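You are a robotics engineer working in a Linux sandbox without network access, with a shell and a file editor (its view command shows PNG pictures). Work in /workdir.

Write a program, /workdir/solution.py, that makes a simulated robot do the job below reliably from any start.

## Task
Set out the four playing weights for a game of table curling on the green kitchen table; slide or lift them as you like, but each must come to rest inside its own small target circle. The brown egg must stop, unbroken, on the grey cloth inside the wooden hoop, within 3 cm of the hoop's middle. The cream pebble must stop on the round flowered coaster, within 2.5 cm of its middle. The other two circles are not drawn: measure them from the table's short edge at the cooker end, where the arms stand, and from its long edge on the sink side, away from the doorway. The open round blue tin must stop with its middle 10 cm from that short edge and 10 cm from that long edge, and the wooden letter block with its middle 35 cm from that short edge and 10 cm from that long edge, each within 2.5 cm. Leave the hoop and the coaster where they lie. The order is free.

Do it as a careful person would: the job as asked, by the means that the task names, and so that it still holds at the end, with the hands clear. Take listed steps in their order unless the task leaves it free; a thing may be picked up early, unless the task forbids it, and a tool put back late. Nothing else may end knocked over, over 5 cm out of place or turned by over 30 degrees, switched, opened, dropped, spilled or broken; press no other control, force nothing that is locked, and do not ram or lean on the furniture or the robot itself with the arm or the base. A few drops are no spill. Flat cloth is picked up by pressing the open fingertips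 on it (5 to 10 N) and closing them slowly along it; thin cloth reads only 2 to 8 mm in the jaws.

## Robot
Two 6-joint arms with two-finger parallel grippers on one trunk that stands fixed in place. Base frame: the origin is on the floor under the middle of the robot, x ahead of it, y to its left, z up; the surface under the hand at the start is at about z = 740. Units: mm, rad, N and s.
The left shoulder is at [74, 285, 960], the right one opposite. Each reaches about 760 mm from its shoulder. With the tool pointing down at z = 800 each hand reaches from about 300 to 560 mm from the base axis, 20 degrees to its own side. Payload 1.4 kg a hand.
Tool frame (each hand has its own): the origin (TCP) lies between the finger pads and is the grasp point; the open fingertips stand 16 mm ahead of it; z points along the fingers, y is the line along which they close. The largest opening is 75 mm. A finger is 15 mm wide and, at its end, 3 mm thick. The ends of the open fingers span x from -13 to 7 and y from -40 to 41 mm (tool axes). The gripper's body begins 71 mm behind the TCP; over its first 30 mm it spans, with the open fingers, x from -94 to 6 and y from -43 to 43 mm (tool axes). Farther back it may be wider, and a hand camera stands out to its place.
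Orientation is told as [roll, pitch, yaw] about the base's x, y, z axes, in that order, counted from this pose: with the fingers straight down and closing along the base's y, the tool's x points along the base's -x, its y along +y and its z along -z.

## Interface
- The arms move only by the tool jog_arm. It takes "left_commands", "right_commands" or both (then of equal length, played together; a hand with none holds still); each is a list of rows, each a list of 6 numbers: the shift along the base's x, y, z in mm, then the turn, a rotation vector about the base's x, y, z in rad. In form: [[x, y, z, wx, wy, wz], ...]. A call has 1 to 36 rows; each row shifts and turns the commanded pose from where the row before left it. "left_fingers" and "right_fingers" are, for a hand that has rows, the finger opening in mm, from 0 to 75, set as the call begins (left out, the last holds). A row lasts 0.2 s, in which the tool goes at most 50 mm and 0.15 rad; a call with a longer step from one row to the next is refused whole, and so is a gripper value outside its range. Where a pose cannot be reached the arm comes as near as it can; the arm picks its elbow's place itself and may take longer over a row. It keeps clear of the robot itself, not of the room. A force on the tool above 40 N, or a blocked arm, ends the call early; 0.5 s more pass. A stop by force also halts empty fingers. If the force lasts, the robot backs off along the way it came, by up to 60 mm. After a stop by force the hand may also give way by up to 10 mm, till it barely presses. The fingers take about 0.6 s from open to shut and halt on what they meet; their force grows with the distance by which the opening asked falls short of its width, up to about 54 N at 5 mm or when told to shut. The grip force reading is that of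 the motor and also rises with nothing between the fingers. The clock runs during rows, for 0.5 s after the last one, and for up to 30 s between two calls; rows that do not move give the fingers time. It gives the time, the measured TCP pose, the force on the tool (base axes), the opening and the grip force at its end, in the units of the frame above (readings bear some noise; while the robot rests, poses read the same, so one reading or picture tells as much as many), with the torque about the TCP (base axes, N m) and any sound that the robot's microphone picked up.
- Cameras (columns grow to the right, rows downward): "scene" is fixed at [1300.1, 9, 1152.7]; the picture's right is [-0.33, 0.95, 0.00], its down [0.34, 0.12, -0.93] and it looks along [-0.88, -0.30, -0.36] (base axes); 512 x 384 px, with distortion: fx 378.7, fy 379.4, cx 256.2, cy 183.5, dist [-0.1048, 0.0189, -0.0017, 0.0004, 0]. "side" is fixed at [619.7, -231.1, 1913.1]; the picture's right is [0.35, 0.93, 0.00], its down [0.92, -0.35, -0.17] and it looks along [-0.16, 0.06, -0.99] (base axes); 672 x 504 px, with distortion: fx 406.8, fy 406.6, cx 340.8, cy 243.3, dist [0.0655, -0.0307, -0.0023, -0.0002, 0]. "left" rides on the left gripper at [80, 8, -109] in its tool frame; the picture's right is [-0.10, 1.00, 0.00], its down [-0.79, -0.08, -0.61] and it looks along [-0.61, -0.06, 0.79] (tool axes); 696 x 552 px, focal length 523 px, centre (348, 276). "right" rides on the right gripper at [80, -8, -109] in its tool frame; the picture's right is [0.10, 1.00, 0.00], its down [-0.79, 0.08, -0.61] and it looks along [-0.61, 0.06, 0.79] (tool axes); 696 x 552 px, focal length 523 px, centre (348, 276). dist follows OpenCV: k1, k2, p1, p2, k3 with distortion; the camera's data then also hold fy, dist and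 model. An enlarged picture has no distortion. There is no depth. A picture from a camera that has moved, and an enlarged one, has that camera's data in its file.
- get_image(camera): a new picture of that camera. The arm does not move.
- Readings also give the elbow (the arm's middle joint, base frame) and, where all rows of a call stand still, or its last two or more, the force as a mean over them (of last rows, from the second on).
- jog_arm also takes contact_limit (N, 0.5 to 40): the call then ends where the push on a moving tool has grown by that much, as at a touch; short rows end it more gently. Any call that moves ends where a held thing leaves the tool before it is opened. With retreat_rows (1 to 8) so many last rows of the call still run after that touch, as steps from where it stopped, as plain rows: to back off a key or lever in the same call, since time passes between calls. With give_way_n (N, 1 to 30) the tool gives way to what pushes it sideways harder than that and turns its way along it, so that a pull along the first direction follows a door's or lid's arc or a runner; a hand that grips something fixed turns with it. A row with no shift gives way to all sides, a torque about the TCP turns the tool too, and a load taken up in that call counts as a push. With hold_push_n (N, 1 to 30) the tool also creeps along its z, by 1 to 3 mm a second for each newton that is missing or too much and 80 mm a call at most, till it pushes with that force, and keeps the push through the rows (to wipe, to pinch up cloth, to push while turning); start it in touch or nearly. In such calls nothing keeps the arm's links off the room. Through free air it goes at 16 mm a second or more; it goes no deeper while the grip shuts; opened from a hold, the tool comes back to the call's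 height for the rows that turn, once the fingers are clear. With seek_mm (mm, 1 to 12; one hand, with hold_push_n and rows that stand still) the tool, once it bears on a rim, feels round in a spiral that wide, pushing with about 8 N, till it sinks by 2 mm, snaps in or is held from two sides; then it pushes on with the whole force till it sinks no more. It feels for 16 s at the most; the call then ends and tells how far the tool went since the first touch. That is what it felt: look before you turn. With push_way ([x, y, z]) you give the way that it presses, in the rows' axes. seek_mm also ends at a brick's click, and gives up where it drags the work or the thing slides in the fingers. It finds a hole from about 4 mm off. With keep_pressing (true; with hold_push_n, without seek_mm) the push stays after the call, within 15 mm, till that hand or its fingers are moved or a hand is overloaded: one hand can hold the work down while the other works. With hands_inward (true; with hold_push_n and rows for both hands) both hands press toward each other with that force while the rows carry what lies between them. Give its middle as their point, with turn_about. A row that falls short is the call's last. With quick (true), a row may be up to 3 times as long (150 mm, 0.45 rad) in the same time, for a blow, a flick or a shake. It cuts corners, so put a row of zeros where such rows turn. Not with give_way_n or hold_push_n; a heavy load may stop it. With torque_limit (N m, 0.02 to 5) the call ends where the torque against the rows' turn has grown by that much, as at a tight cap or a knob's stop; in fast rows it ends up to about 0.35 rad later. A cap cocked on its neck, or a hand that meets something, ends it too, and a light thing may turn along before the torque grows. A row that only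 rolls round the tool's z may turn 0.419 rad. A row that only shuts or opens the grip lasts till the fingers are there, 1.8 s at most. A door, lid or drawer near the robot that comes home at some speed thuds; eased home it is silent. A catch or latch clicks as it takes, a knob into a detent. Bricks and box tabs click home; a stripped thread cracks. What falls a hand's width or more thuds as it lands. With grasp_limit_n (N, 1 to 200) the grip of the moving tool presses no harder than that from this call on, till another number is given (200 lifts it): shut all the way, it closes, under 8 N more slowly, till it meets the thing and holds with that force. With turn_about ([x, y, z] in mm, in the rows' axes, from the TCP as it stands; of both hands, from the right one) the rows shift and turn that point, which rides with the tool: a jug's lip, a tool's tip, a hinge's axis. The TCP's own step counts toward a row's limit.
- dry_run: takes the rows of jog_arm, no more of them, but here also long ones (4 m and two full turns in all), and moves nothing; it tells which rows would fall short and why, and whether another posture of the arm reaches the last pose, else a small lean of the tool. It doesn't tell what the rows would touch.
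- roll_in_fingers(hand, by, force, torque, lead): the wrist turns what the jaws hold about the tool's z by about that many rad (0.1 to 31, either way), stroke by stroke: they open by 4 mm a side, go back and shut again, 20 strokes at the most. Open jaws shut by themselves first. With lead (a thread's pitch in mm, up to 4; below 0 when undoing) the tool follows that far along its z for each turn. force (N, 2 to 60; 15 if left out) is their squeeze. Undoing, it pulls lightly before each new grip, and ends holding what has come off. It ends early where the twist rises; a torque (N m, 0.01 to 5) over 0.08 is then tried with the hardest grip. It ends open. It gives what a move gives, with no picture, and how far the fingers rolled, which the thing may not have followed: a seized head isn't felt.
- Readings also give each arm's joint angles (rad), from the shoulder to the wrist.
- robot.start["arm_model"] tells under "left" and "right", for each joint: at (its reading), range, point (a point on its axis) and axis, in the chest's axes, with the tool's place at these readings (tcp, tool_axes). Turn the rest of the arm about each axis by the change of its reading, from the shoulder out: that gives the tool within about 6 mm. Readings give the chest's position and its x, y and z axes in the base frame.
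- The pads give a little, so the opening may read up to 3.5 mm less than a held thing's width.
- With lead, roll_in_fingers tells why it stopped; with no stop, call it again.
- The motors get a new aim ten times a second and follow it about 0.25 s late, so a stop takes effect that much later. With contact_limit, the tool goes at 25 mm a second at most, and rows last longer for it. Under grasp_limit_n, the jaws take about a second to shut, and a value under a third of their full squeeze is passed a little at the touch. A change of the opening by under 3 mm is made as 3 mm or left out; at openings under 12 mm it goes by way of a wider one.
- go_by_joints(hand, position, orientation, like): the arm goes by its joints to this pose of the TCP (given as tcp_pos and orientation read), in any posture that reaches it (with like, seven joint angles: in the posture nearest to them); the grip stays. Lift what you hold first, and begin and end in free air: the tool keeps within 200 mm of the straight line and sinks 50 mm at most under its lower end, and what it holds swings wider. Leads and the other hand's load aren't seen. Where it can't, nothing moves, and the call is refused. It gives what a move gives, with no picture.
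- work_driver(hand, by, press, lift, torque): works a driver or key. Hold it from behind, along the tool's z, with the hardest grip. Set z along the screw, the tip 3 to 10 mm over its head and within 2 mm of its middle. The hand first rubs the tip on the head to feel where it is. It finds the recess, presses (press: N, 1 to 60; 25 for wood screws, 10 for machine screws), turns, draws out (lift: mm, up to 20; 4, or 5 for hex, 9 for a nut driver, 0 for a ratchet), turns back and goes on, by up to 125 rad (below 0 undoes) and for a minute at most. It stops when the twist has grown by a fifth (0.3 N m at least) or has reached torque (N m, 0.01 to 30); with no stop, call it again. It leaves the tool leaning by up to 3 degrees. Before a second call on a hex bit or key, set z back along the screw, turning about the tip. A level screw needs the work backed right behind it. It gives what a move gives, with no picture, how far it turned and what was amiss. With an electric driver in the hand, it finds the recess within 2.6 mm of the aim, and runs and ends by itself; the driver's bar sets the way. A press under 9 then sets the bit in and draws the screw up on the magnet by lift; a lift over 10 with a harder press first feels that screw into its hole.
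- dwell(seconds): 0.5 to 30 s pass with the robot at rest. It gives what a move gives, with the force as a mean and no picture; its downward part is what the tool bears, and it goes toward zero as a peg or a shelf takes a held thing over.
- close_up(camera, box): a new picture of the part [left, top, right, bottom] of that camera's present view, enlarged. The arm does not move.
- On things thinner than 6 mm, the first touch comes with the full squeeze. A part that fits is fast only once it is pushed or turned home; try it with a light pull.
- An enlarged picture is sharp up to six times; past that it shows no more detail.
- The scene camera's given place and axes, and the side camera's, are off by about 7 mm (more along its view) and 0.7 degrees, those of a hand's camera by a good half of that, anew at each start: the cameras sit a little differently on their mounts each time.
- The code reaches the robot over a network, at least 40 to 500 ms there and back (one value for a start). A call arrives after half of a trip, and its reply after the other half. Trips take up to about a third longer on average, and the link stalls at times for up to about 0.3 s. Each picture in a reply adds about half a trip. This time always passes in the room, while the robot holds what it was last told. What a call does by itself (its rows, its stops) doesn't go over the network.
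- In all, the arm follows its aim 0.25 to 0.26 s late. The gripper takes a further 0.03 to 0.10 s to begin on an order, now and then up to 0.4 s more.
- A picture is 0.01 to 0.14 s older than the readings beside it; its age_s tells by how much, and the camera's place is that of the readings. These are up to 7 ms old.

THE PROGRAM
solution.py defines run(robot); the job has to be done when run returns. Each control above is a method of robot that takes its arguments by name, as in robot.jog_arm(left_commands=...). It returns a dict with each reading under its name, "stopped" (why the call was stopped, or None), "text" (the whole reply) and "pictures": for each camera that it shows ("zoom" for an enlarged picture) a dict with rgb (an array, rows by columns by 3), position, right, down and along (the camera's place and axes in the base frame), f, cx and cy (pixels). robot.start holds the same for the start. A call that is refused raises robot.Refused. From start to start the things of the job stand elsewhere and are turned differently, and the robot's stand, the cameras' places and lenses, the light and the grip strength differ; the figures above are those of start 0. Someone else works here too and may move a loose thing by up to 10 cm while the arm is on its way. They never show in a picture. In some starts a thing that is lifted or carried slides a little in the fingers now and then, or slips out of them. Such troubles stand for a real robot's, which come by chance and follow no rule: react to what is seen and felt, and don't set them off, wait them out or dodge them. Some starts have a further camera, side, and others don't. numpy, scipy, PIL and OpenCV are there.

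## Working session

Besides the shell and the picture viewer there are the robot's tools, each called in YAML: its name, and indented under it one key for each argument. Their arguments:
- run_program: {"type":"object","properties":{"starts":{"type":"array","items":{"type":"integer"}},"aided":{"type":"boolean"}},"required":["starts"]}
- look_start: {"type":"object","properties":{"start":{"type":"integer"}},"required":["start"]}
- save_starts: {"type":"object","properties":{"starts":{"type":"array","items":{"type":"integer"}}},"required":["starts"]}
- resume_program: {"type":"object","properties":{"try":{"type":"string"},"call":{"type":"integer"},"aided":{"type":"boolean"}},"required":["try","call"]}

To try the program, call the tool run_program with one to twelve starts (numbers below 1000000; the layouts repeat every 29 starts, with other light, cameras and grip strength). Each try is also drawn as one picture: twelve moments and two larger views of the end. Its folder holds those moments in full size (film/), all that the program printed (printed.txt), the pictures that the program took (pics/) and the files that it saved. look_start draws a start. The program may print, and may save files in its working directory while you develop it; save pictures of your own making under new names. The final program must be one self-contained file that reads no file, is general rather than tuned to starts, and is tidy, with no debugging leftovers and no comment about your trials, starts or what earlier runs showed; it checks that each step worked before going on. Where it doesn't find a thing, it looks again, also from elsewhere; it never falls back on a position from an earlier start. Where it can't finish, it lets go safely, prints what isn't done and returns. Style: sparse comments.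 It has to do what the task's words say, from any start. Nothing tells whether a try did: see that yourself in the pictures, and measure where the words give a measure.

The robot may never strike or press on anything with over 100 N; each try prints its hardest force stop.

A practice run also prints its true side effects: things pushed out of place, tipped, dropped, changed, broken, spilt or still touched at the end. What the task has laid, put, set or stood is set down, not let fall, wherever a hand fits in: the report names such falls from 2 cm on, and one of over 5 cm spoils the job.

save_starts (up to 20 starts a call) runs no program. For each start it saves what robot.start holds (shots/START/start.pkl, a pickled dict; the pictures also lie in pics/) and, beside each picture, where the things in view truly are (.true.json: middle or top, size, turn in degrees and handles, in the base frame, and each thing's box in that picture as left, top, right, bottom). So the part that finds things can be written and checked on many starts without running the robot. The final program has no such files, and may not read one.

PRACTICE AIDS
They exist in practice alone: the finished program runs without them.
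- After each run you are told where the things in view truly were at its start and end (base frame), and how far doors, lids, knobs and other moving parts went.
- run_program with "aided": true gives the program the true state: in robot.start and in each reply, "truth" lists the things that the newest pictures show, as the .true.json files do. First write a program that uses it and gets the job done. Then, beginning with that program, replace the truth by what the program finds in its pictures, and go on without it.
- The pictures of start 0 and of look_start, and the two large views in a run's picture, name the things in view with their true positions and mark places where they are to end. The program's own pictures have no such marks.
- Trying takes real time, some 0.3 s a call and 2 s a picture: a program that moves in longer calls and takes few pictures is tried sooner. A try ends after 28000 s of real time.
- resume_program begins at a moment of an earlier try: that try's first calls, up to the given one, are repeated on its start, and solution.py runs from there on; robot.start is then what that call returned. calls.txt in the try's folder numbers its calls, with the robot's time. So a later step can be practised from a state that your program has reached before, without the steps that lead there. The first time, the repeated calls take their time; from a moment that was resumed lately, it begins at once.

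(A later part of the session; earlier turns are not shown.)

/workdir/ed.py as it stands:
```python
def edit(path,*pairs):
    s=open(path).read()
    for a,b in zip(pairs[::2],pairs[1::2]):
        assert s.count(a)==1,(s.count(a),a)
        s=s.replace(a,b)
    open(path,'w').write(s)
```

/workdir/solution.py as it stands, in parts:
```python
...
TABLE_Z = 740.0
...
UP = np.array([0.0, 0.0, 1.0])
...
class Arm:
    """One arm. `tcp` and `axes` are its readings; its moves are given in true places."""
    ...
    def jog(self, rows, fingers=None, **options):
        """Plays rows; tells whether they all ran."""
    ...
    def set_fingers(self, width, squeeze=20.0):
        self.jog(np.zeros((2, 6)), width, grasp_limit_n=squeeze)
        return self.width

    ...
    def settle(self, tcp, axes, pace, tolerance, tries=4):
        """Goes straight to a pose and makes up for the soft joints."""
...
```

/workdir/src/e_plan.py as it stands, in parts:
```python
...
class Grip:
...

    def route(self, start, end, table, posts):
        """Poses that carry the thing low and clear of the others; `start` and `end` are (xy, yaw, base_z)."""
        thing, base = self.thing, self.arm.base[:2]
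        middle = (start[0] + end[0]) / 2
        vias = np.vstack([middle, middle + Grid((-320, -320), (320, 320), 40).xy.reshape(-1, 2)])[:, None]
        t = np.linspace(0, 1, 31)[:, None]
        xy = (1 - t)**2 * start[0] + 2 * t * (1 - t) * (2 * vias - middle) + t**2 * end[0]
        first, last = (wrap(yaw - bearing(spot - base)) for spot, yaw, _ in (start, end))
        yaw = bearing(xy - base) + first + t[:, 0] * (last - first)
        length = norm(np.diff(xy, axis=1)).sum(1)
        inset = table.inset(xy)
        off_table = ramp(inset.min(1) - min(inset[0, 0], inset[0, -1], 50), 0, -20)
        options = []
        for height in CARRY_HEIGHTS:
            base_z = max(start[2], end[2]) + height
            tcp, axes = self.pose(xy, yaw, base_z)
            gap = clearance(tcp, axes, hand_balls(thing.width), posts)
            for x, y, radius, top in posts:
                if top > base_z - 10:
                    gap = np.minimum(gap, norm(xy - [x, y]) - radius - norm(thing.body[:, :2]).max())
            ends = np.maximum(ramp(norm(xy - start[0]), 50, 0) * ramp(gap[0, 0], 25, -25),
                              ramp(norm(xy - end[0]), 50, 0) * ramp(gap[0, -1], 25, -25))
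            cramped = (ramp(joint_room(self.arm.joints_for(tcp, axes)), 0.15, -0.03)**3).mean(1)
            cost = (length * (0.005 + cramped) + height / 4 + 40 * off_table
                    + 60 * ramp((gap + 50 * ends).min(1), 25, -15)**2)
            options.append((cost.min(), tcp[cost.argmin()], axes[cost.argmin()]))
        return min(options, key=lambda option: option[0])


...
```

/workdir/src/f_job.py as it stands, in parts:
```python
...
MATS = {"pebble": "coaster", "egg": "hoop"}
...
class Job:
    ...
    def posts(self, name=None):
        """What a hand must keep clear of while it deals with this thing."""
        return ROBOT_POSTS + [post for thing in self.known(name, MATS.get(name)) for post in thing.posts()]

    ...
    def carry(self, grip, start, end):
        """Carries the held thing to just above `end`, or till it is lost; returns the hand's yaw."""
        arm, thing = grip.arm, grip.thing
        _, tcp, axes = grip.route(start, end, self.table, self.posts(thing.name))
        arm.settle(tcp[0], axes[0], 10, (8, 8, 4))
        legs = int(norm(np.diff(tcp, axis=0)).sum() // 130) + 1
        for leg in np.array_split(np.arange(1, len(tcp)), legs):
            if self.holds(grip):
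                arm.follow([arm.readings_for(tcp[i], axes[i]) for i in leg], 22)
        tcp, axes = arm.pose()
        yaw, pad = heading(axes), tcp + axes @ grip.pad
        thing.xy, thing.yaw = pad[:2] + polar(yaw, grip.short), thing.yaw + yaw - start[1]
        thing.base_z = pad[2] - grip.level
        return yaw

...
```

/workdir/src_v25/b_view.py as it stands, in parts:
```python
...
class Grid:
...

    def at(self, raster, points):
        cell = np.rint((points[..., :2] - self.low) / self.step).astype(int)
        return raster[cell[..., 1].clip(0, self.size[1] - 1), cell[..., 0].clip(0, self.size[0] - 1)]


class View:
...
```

```bash
cd /workdir && python - <<'E'
from ed import edit
edit('src/b_view.py','''
    def at(self, raster, points):
        cell = np.rint((points[..., :2] - self.low) / self.step).astype(int)
        return raster[cell[..., 1].clip(0, self.size[1] - 1), cell[..., 0].clip(0, self.size[0] - 1)]
''','')
E
for r in runs/025* runs/022*; do grep "TRUTH egg" $r/trace.txt | sed -e 's/.*-> \[//' -e 's/\.\]//' | awk '{printf "%s ",$3-761}'; echo -n "| "; done; echo; grep -n "TAKE True" runs/025_start30/trace.txt | sed -n 2p; awk '$2>120 && $2<140' runs/025_start30/calls.txt | tr '\n' ';'
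```

```text
14 16 16 13 1 | 14 16 16 10 0 -1 | 14 16 17 1 | 13 16 15 13 0 -1 | 12 19 12 16 19 0 0 0 | 12 15 15 1 -1 | 13 20 18 1 | 11 17 16 20 1 | 12 22 16 17 1 | 12 20 17 1 | 
74: 133.6   TAKE True width 42.2 left [0.5 0.3 0. ]
64 123.0 s jog_arm;65 123.1 s get_image;66 126.0 s jog_arm;67 126.1 s get_image;68 129.3 s jog_arm;69 132.6 s jog_arm;70 133.6 s jog_arm;71 133.8 s get_image;72 134.1 s close_up;73 134.3 s close_up;74 136.2 s jog_arm;75 138.5 s jog_arm;
```

```bash
cd /workdir && cat src/[a-c]_*.py > solution.py; cat >> solution.py <<'E'

def run(robot):
    class R:
        start={**robot.start,'pictures':robot.get_image(camera='left')['pictures']}
        def jog_arm(s,**k):
            r=robot.jog_arm(**k); print([t['centre'] for t in r.get('truth') or [] if t['name']=='egg'],r.get('sound')); return r
    arm=Arm(R(),'left'); p=arm.tcp
    arm.settle(p+38*UP,arm.axes,10,2)
    arm.set_fingers(75); arm.jog(np.zeros((8,6))); arm.settle(p+90*UP,arm.axes,20,20)
E
```

```text
(no output)
```

resume_program:
  try: "025_start30"
  call: 70
  aided: true

```text
start 30: the program ran to its end; ended at 142 s after 6 calls; force stops 0; side effects: none; picture: runs/026_start30/film.png
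truly, at the start (base frame, mm): egg middle [353.0, 163.0, 761.0], turned -61.0 degrees; darning hoop middle [296.0, -146.0, 744.0], turned -28.0 degrees; pebble middle [517.0, 59.0, 761.0], turned 0.0 degrees; cork coaster middle [655.0, 72.0, 742.0], turned -154.0 degrees; tin of silver polish middle [479.0, 164.0, 748.0], turned 70.0 degrees; kitchen table top [625.0, -100.0, 740.0], turned 0.0 degrees; alphabet block middle [392.0, 80.0, 758.0], turned 134.0 degrees
truly, at the end (base frame, mm): egg middle [363.0, 159.0, 759.0], turned -68.0 degrees; darning hoop middle [296.0, -146.0, 744.0], turned -28.0 degrees; pebble middle [657.0, 74.0, 765.0], turned -21.0 degrees; cork coaster middle [655.0, 72.0, 742.0], turned -154.0 degrees; tin of silver polish middle [479.0, 164.0, 748.0], turned 70.0 degrees; kitchen table top [625.0, -100.0, 740.0], turned 0.0 degrees; alphabet block middle [392.0, 80.0, 758.0], turned 134.0 degrees
[[349.0, 164.0, 794.0]] None
[[353.0, 162.0, 799.0]] None
[[363.0, 159.0, 759.0]] None
[[363.0, 159.0, 759.0]] None
[[363.0, 159.0, 759.0]] None
```

```bash
cd /workdir && python - <<'E'
from ed import edit
edit('src/e_plan.py','def route(self, start, end, table, posts):','def route(self, start, end, floor, table, posts):',
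'"""Poses that carry the thing low and clear of the others; `start` and `end` are (xy, yaw, base_z)."""','"""Poses that carry the thing low over `floor` and clear of the others; the ends are (xy, yaw, base_z)."""',
'base_z = max(start[2], end[2]) + height','base_z = floor + height')
edit('src/f_job.py','''        _, tcp, axes = grip.route(start, end, self.table, self.posts(thing.name))
''','''        floor = TABLE_Z + (self.things[MATS[thing.name]].height if thing.name in MATS else 0)
        _, tcp, axes = grip.route(start, end, floor, self.table, self.posts(thing.name))
''')
E
./build.sh; cp solution.py sol_A.py
cat > judge.py <<'E'
"""misses from the task's words, from lines 'start tablex tabley yaw egg hoop pebble coaster tin block'"""
import sys,numpy as np
for l in sys.stdin:
    v=np.array(l.split(),float); c,s=np.cos(np.radians(v[3])),np.sin(np.radians(v[3])); P=v[4:].reshape(-1,2)
    own=((P-v[1:3])@[[c,-s],[s,c]])*[1,-1]+[427.5,308.5]; n=np.linalg.norm
    print(int(v[0]),'egg %.0f pebble %.0f tin %.0f block %.0f'%(n(P[0]-P[1]),n(P[2]-P[3]),n(own[4]-[100,100]),n(own[5]-[350,100])),'(to marks %.0f %.0f)'%(n(own[4]-[92.5,88.5]),n(own[5]-[342.5,88.5])))
E
ls runs/025_start30
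```

```text
1466 solution.py
calls.txt
film
film.png
pics
printed.txt
solution.py
trace.txt
views.pkl
```

run_program:
  starts: [2906,2911,2912,2915,2919]

```text
start 2906: the program ran to its end; ended at 235 s after 128 calls; force stops 0; side effects: none; picture: runs/027_start2906/film.png
truly, at the start (base frame, mm): egg middle [241.0, -77.0, 761.0], turned 50.0 degrees; darning hoop middle [343.0, -236.0, 744.0], turned 11.0 degrees; pebble middle [475.0, 20.0, 761.0], turned 0.0 degrees; cork coaster middle [621.0, -151.0, 742.0], turned 27.0 degrees; tin of silver polish middle [358.0, 67.0, 748.0], turned 141.0 degrees; kitchen table top [625.0, -200.0, 740.0], turned 0.0 degrees; alphabet block middle [508.0, -163.0, 758.0], turned 152.0 degrees
truly, at the end (base frame, mm): egg middle [345.0, -234.0, 762.0], turned 21.0 degrees; darning hoop middle [343.0, -236.0, 744.0], turned 11.0 degrees; pebble middle [619.0, -150.0, 765.0], turned 11.0 degrees; cork coaster middle [621.0, -151.0, 742.0], turned 27.0 degrees; tin of silver polish middle [291.0, 19.0, 748.0], turned 130.0 degrees; kitchen table top [625.0, -200.0, 740.0], turned 0.0 degrees; alphabet block middle [541.0, 16.0, 758.0], turned 120.0 degrees

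start 2911: the program ran to its end; ended at 224 s after 137 calls; force stops 0; side effects: none; picture: runs/027_start2911/film.png
truly, at the start (base frame, mm): egg middle [348.0, 57.0, 761.0], turned -7.0 degrees; darning hoop middle [295.0, -277.0, 744.0], turned -70.0 degrees; pebble middle [488.0, -115.0, 761.0], turned 0.0 degrees; cork coaster middle [603.0, -157.0, 742.0], turned -105.0 degrees; tin of silver polish middle [483.0, 95.0, 748.0], turned 61.0 degrees; kitchen table top [625.0, -150.0, 740.0], turned 0.0 degrees; alphabet block middle [458.0, -212.0, 758.0], turned -39.0 degrees
truly, at the end (base frame, mm): egg middle [305.0, -274.0, 760.0], turned 10.0 degrees; darning hoop middle [295.0, -277.0, 744.0], turned -70.0 degrees; pebble middle [602.0, -156.0, 765.0], turned 10.0 degrees; cork coaster middle [603.0, -157.0, 742.0], turned -105.0 degrees; tin of silver polish middle [291.0, 66.0, 748.0], turned 39.0 degrees; kitchen table top [625.0, -150.0, 740.0], turned 0.0 degrees; alphabet block middle [543.0, 67.0, 758.0], turned -50.0 degrees

start 2912: the program ran to its end; ended at 231 s after 128 calls; force stops 0; side effects: none; picture: runs/027_start2912/film.png
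truly, at the start (base frame, mm): egg middle [375.0, -220.0, 761.0], turned -33.0 degrees; darning hoop middle [533.0, -199.0, 744.0], turned 111.0 degrees; pebble middle [470.0, 152.0, 761.0], turned 90.0 degrees; cork coaster middle [368.0, 216.0, 742.0], turned 139.0 degrees; tin of silver polish middle [347.0, 17.0, 748.0], turned -152.0 degrees; kitchen table top [550.0, 125.0, 740.0], turned 90.0 degrees; alphabet block middle [625.0, 3.0, 758.0], turned 96.0 degrees; apple middle [430.0, 410.0, 781.0], turned 90.0 degrees; cereal bowl middle [430.0, 410.0, 774.0], turned 90.0 degrees
truly, at the end (base frame, mm): egg middle [531.0, -200.0, 762.0], turned 19.0 degrees; darning hoop middle [533.0, -199.0, 744.0], turned 111.0 degrees; pebble middle [371.0, 217.0, 765.0], turned 171.0 degrees; cork coaster middle [368.0, 216.0, 742.0], turned 139.0 degrees; tin of silver polish middle [334.0, -208.0, 748.0], turned -161.0 degrees; kitchen table top [550.0, 125.0, 740.0], turned 90.0 degrees; alphabet block middle [332.0, 38.0, 758.0], turned 141.0 degrees; apple middle [430.0, 410.0, 781.0], turned 90.0 degrees; cereal bowl middle [430.0, 410.0, 774.0], turned 90.0 degrees

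start 2915: the program ran to its end; ended at 272 s after 158 calls; force stops 0; side effects: none; picture: runs/027_start2915/film.png
truly, at the start (base frame, mm): egg middle [341.0, -50.0, 761.0], turned 8.0 degrees; darning hoop middle [327.0, -271.0, 744.0], turned 114.0 degrees; pebble middle [556.0, 49.0, 761.0], turned 0.0 degrees; cork coaster middle [639.0, -161.0, 742.0], turned -149.0 degrees; tin of silver polish middle [396.0, 47.0, 748.0], turned 26.0 degrees; kitchen table top [625.0, -150.0, 740.0], turned 0.0 degrees; alphabet block middle [485.0, -245.0, 758.0], turned 9.0 degrees
truly, at the end (base frame, mm): egg middle [332.0, -265.0, 760.0], turned 8.0 degrees; darning hoop middle [327.0, -270.0, 744.0], turned 114.0 degrees; pebble middle [641.0, -162.0, 765.0], turned 13.0 degrees; cork coaster middle [639.0, -161.0, 742.0], turned -149.0 degrees; tin of silver polish middle [294.0, 64.0, 748.0], turned 39.0 degrees; kitchen table top [625.0, -150.0, 740.0], turned 0.0 degrees; alphabet block middle [543.0, 64.0, 758.0], turned 40.0 degrees

start 2919: the program ran to its end; ended at 246 s after 139 calls; force stops 0; side effects: none; picture: runs/027_start2919/film.png
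truly, at the start (base frame, mm): egg middle [281.0, 143.0, 761.0], turned -21.0 degrees; darning hoop middle [332.0, -65.0, 744.0], turned 82.0 degrees; pebble middle [474.0, 176.0, 761.0], turned 0.0 degrees; cork coaster middle [700.0, 104.0, 742.0], turned -54.0 degrees; tin of silver polish middle [420.0, 75.0, 748.0], turned -69.0 degrees; kitchen table top [675.0, -100.0, 740.0], turned 0.0 degrees; alphabet block middle [455.0, -117.0, 758.0], turned -122.0 degrees
truly, at the end (base frame, mm): egg middle [328.0, -67.0, 762.0], turned -51.0 degrees; darning hoop middle [332.0, -65.0, 744.0], turned 82.0 degrees; pebble middle [696.0, 105.0, 765.0], turned -20.0 degrees; cork coaster middle [700.0, 104.0, 742.0], turned -54.0 degrees; tin of silver polish middle [340.0, 117.0, 748.0], turned -29.0 degrees; kitchen table top [675.0, -100.0, 740.0], turned 0.0 degrees; alphabet block middle [592.0, 115.0, 758.0], turned -110.0 degrees
```

run_program:
  starts: [2920,2923,2926,2927,2900]

```text
start 2920: the program ran to its end; ended at 208 s after 133 calls; force stops 0; side effects: none; picture: runs/028_start2920/film.png
truly, at the start (base frame, mm): egg middle [475.0, -284.0, 761.0], turned 179.0 degrees; darning hoop middle [628.0, -227.0, 744.0], turned 106.0 degrees; pebble middle [446.0, 117.0, 761.0], turned 90.0 degrees; cork coaster middle [454.0, 220.0, 742.0], turned 0.0 degrees; tin of silver polish middle [313.0, -190.0, 748.0], turned -157.0 degrees; kitchen table top [550.0, 125.0, 740.0], turned 90.0 degrees; alphabet block middle [525.0, 81.0, 758.0], turned 25.0 degrees; apple middle [430.0, 410.0, 781.0], turned 90.0 degrees; cereal bowl middle [430.0, 410.0, 774.0], turned 90.0 degrees
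truly, at the end (base frame, mm): egg middle [620.0, -229.0, 762.0], turned -177.0 degrees; darning hoop middle [628.0, -227.0, 744.0], turned 107.0 degrees; pebble middle [454.0, 219.0, 765.0], turned 172.0 degrees; cork coaster middle [454.0, 220.0, 742.0], turned 0.0 degrees; tin of silver polish middle [332.0, -208.0, 748.0], turned -160.0 degrees; kitchen table top [550.0, 125.0, 740.0], turned 90.0 degrees; alphabet block middle [337.0, 42.0, 758.0], turned 50.0 degrees; apple middle [430.0, 410.0, 781.0], turned 90.0 degrees; cereal bowl middle [430.0, 410.0, 774.0], turned 90.0 degrees

start 2923: the program ran to its end; ended at 348 s after 159 calls; force stops 0; side effects: none; picture: runs/028_start2923/film.png
truly, at the start (base frame, mm): egg middle [307.0, -28.0, 761.0], turned -62.0 degrees; darning hoop middle [313.0, -278.0, 744.0], turned -48.0 degrees; pebble middle [649.0, 11.0, 761.0], turned 0.0 degrees; cork coaster middle [635.0, -108.0, 742.0], turned -2.0 degrees; tin of silver polish middle [461.0, -32.0, 748.0], turned -131.0 degrees; kitchen table top [625.0, -150.0, 740.0], turned 0.0 degrees; alphabet block middle [487.0, -218.0, 758.0], turned 93.0 degrees
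truly, at the end (base frame, mm): egg middle [312.0, -278.0, 761.0], turned -167.0 degrees; darning hoop middle [313.0, -278.0, 744.0], turned -48.0 degrees; pebble middle [634.0, -109.0, 765.0], turned 7.0 degrees; cork coaster middle [635.0, -108.0, 742.0], turned -1.0 degrees; tin of silver polish middle [290.0, 69.0, 748.0], turned -141.0 degrees; kitchen table top [625.0, -150.0, 740.0], turned 0.0 degrees; alphabet block middle [541.0, 65.0, 758.0], turned 130.0 degrees

start 2926: the program ran to its end; ended at 226 s after 137 calls; force stops 0; side effects: none; picture: runs/028_start2926/film.png
truly, at the start (base frame, mm): egg middle [399.0, -41.0, 761.0], turned 166.0 degrees; darning hoop middle [293.0, -225.0, 744.0], turned -26.0 degrees; pebble middle [565.0, 7.0, 761.0], turned 0.0 degrees; cork coaster middle [632.0, -136.0, 742.0], turned 174.0 degrees; tin of silver polish middle [435.0, 76.0, 748.0], turned 58.0 degrees; kitchen table top [625.0, -100.0, 740.0], turned 0.0 degrees; alphabet block middle [451.0, -143.0, 758.0], turned 166.0 degrees
truly, at the end (base frame, mm): egg middle [296.0, -222.0, 762.0], turned -154.0 degrees; darning hoop middle [293.0, -225.0, 744.0], turned -26.0 degrees; pebble middle [635.0, -135.0, 765.0], turned 10.0 degrees; cork coaster middle [633.0, -136.0, 742.0], turned 174.0 degrees; tin of silver polish middle [292.0, 115.0, 748.0], turned 50.0 degrees; kitchen table top [625.0, -100.0, 740.0], turned 0.0 degrees; alphabet block middle [545.0, 116.0, 758.0], turned 160.0 degrees

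start 2927: the program ran to its end; ended at 208 s after 130 calls; force stops 0; side effects: none; picture: runs/028_start2927/film.png
truly, at the start (base frame, mm): egg middle [305.0, -63.0, 761.0], turned -154.0 degrees; darning hoop middle [333.0, -191.0, 744.0], turned 164.0 degrees; pebble middle [445.0, -54.0, 761.0], turned 0.0 degrees; cork coaster middle [640.0, -54.0, 742.0], turned 83.0 degrees; tin of silver polish middle [382.0, 46.0, 748.0], turned 120.0 degrees; kitchen table top [625.0, -150.0, 740.0], turned 0.0 degrees; alphabet block middle [535.0, -43.0, 758.0], turned 105.0 degrees; mug middle [691.0, -290.0, 787.0], turned 0.0 degrees
truly, at the end (base frame, mm): egg middle [332.0, -196.0, 762.0], turned -159.0 degrees; darning hoop middle [333.0, -191.0, 744.0], turned 164.0 degrees; pebble middle [642.0, -53.0, 765.0], turned 21.0 degrees; cork coaster middle [641.0, -53.0, 742.0], turned 83.0 degrees; tin of silver polish middle [289.0, 72.0, 748.0], turned 124.0 degrees; kitchen table top [625.0, -150.0, 740.0], turned 0.0 degrees; alphabet block middle [539.0, 69.0, 758.0], turned 150.0 degrees

start 2900: the program ran to its end; ended at 205 s after 137 calls; force stops 0; side effects: none; picture: runs/028_start2900/film.png
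truly, at the start (base frame, mm): egg middle [317.0, 77.0, 761.0], turned -141.0 degrees; darning hoop middle [243.0, -165.0, 744.0], turned -165.0 degrees; pebble middle [569.0, -185.0, 761.0], turned -45.0 degrees; cork coaster middle [653.0, -347.0, 742.0], turned -23.0 degrees; tin of silver polish middle [371.0, -83.0, 748.0], turned 31.0 degrees; kitchen table top [407.0, -407.0, 740.0], turned -45.0 degrees; alphabet block middle [470.0, -278.0, 758.0], turned -171.0 degrees; mug middle [454.0, -564.0, 787.0], turned -45.0 degrees
truly, at the end (base frame, mm): egg middle [239.0, -182.0, 760.0], turned -142.0 degrees; darning hoop middle [243.0, -165.0, 744.0], turned -166.0 degrees; pebble middle [648.0, -345.0, 765.0], turned 4.0 degrees; cork coaster middle [652.0, -347.0, 742.0], turned -23.0 degrees; tin of silver polish middle [323.0, -17.0, 748.0], turned 50.0 degrees; kitchen table top [407.0, -407.0, 740.0], turned -45.0 degrees; alphabet block middle [499.0, -194.0, 758.0], turned -160.0 degrees; mug middle [454.0, -564.0, 787.0], turned -45.0 degrees
```

View /workdir/runs/027_start2912/film.png

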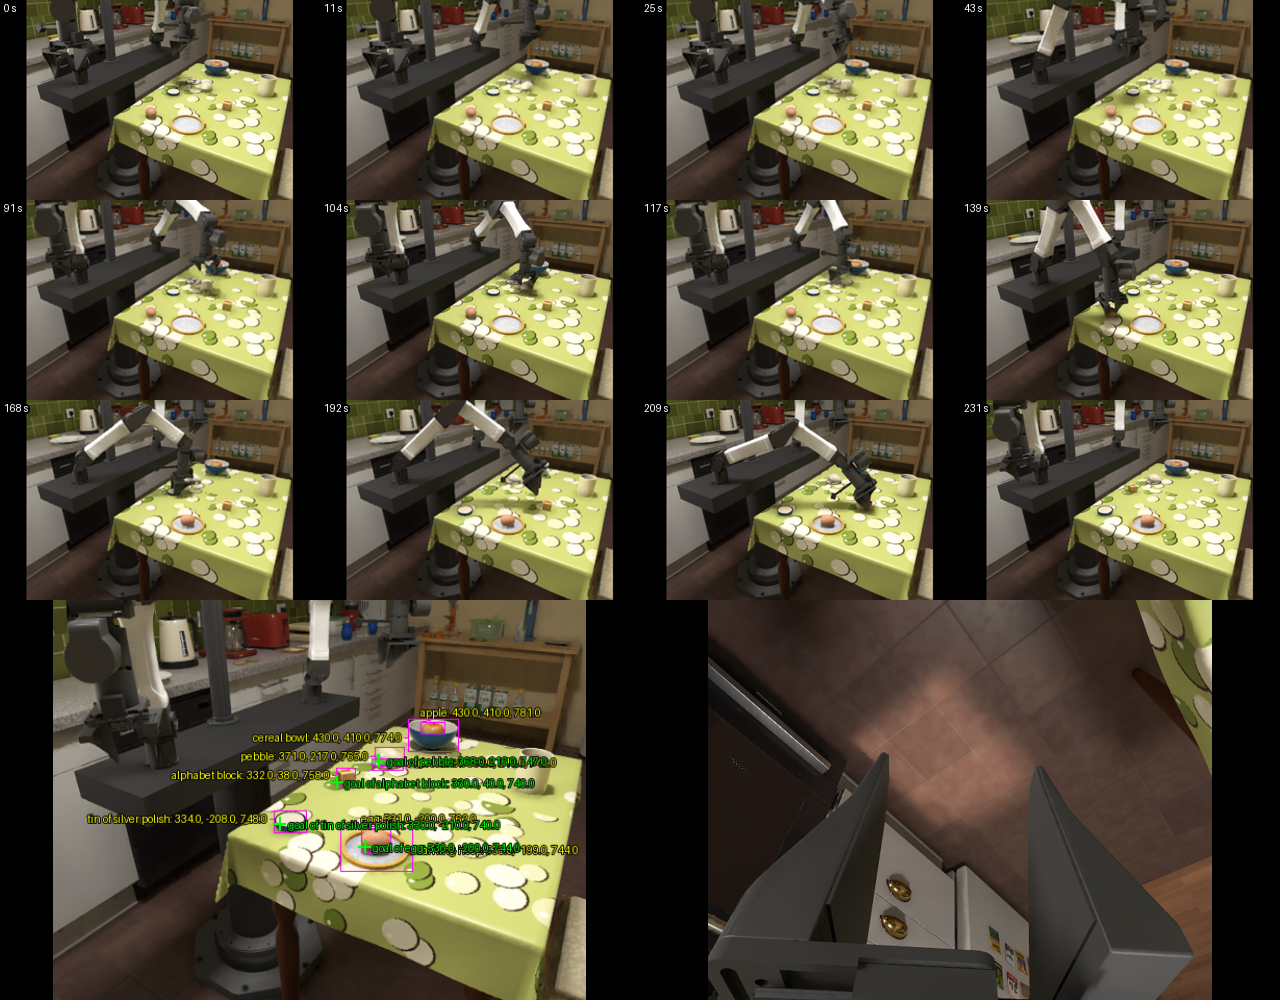

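```bash
cd /workdir && cmp solution.py sol_A.py && echo same && wc -l solution.py && cat judge.py && python3 judge.py <<'EOF'
2906 625 -200 0 345 -234 343 -236 619 -150 621 -151 291 19 541 16
2911 625 -150 0 305 -274 295 -277 602 -156 603 -157 291 66 543 67
2912 550 125 90 531 -200 533 -199 371 217 368 216 334 -208 332 38
2915 625 -150 0 332 -265 327 -270 641 -162 639 -161 294 64 543 64
2919 675 -100 0 328 -67 332 -65 696 105 700 104 340 117 592 115
2920 550 125 90 620 -229 628 -227 454 219 454 220 332 -208 337 42
2923 625 -150 0 312 -278 313 -278 634 -109 635 -108 290 69 541 65
2926 625 -100 0 296 -222 293 -225 635 -135 633 -136 292 115 545 116
2927 625 -150 0 332 -196 333 -191 642 -53 641 -53 289 72 539 69
2900 407 -407 -45 239 -182 243 -165 648 -345 652 -347 323 -17 499 -194
EOF
```

```text
same
1466 solution.py
"""misses from the task's words, from lines 'start tablex tabley yaw egg hoop pebble coaster tin block'"""
import sys,numpy as np
for l in sys.stdin:
    v=np.array(l.split(),float); c,s=np.cos(np.radians(v[3])),np.sin(np.radians(v[3])); P=v[4:].reshape(-1,2)
    own=((P-v[1:3])@[[c,-s],[s,c]])*[1,-1]+[427.5,308.5]; n=np.linalg.norm
    print(int(v[0]),'egg %.0f pebble %.0f tin %.0f block %.0f'%(n(P[0]-P[1]),n(P[2]-P[3]),n(own[4]-[100,100]),n(own[5]-[350,100])),'(to marks %.0f %.0f)'%(n(own[4]-[92.5,88.5]),n(own[5]-[342.5,88.5])))
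2906 egg 3 pebble 2 tin 12 block 10 (to marks 1 4)
2911 egg 10 pebble 1 tin 10 block 10 (to marks 4 4)
2912 egg 2 pebble 3 tin 9 block 13 (to marks 4 3)
2915 egg 7 pebble 2 tin 7 block 7 (to marks 7 7)
2919 egg 4 pebble 4 tin 11 block 9 (to marks 3 5)
2920 egg 8 pebble 1 tin 11 block 7 (to marks 3 7)
2923 egg 1 pebble 1 tin 13 block 9 (to marks 1 5)
2926 egg 4 pebble 2 tin 9 block 8 (to marks 5 6)
2927 egg 5 pebble 1 tin 16 block 14 (to marks 2 1)
2900 egg 17 pebble 4 tin 11 block 11 (to marks 4 4)
```

```bash
cd /workdir && ls -d runs/027* runs/028* && for d in runs/027* runs/028*; do echo "== $d: $(wc -l < $d/calls.txt) calls; printed: $(cat $d/printed.txt | head -5)"; tail -1 $d/calls.txt | cut -c1-200; done; ls runs/028_start2923; head -30 runs/028_start2923/calls.txt | cut -c1-260
```

```text
runs/027_start2906
runs/027_start2911
runs/027_start2912
runs/027_start2915
runs/027_start2919
runs/028_start2900
runs/028_start2920
runs/028_start2923
runs/028_start2926
runs/028_start2927
== runs/027_start2906: 128 calls; printed: 
128 235.1 s close_up
== runs/027_start2911: 137 calls; printed: 
137 223.6 s close_up
== runs/027_start2912: 128 calls; printed: 
128 231.2 s close_up
== runs/027_start2915: 158 calls; printed: 
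158 271.9 s close_up
== runs/027_start2919: 139 calls; printed: 
139 246.2 s close_up
== runs/028_start2900: 137 calls; printed: 
137 204.7 s close_up
== runs/028_start2920: 133 calls; printed: 
133 208.1 s close_up
== runs/028_start2923: 159 calls; printed: 
159 347.5 s close_up
== runs/028_start2926: 137 calls; printed: 
137 225.6 s close_up
== runs/028_start2927: 130 calls; printed: 
130 207.7 s close_up
calls.txt
film
film.png
pics
printed.txt
solution.py
1 3.2 s jog_arm
2 5.9 s jog_arm
3 6.3 s get_image
4 7.1 s get_image
5 7.8 s close_up
6 8.5 s close_up
7 9.2 s close_up
8 9.8 s close_up
9 13.8 s jog_arm
10 14.3 s get_image
11 17.3 s jog_arm
12 17.8 s get_image
13 20.8 s jog_arm
14 21.3 s get_image
15 24.3 s jog_arm
16 24.8 s get_image
17 27.8 s jog_arm
18 28.2 s get_image
19 32.8 s jog_arm
20 33.3 s get_image
21 35.7 s jog_arm
22 36.2 s get_image
23 40.2 s jog_arm
24 43.3 s jog_arm
25 43.8 s get_image
26 46.8 s jog_arm
27 47.2 s get_image
28 50.2 s jog_arm
29 50.9 s get_image
30 53.9 s jog_arm
```

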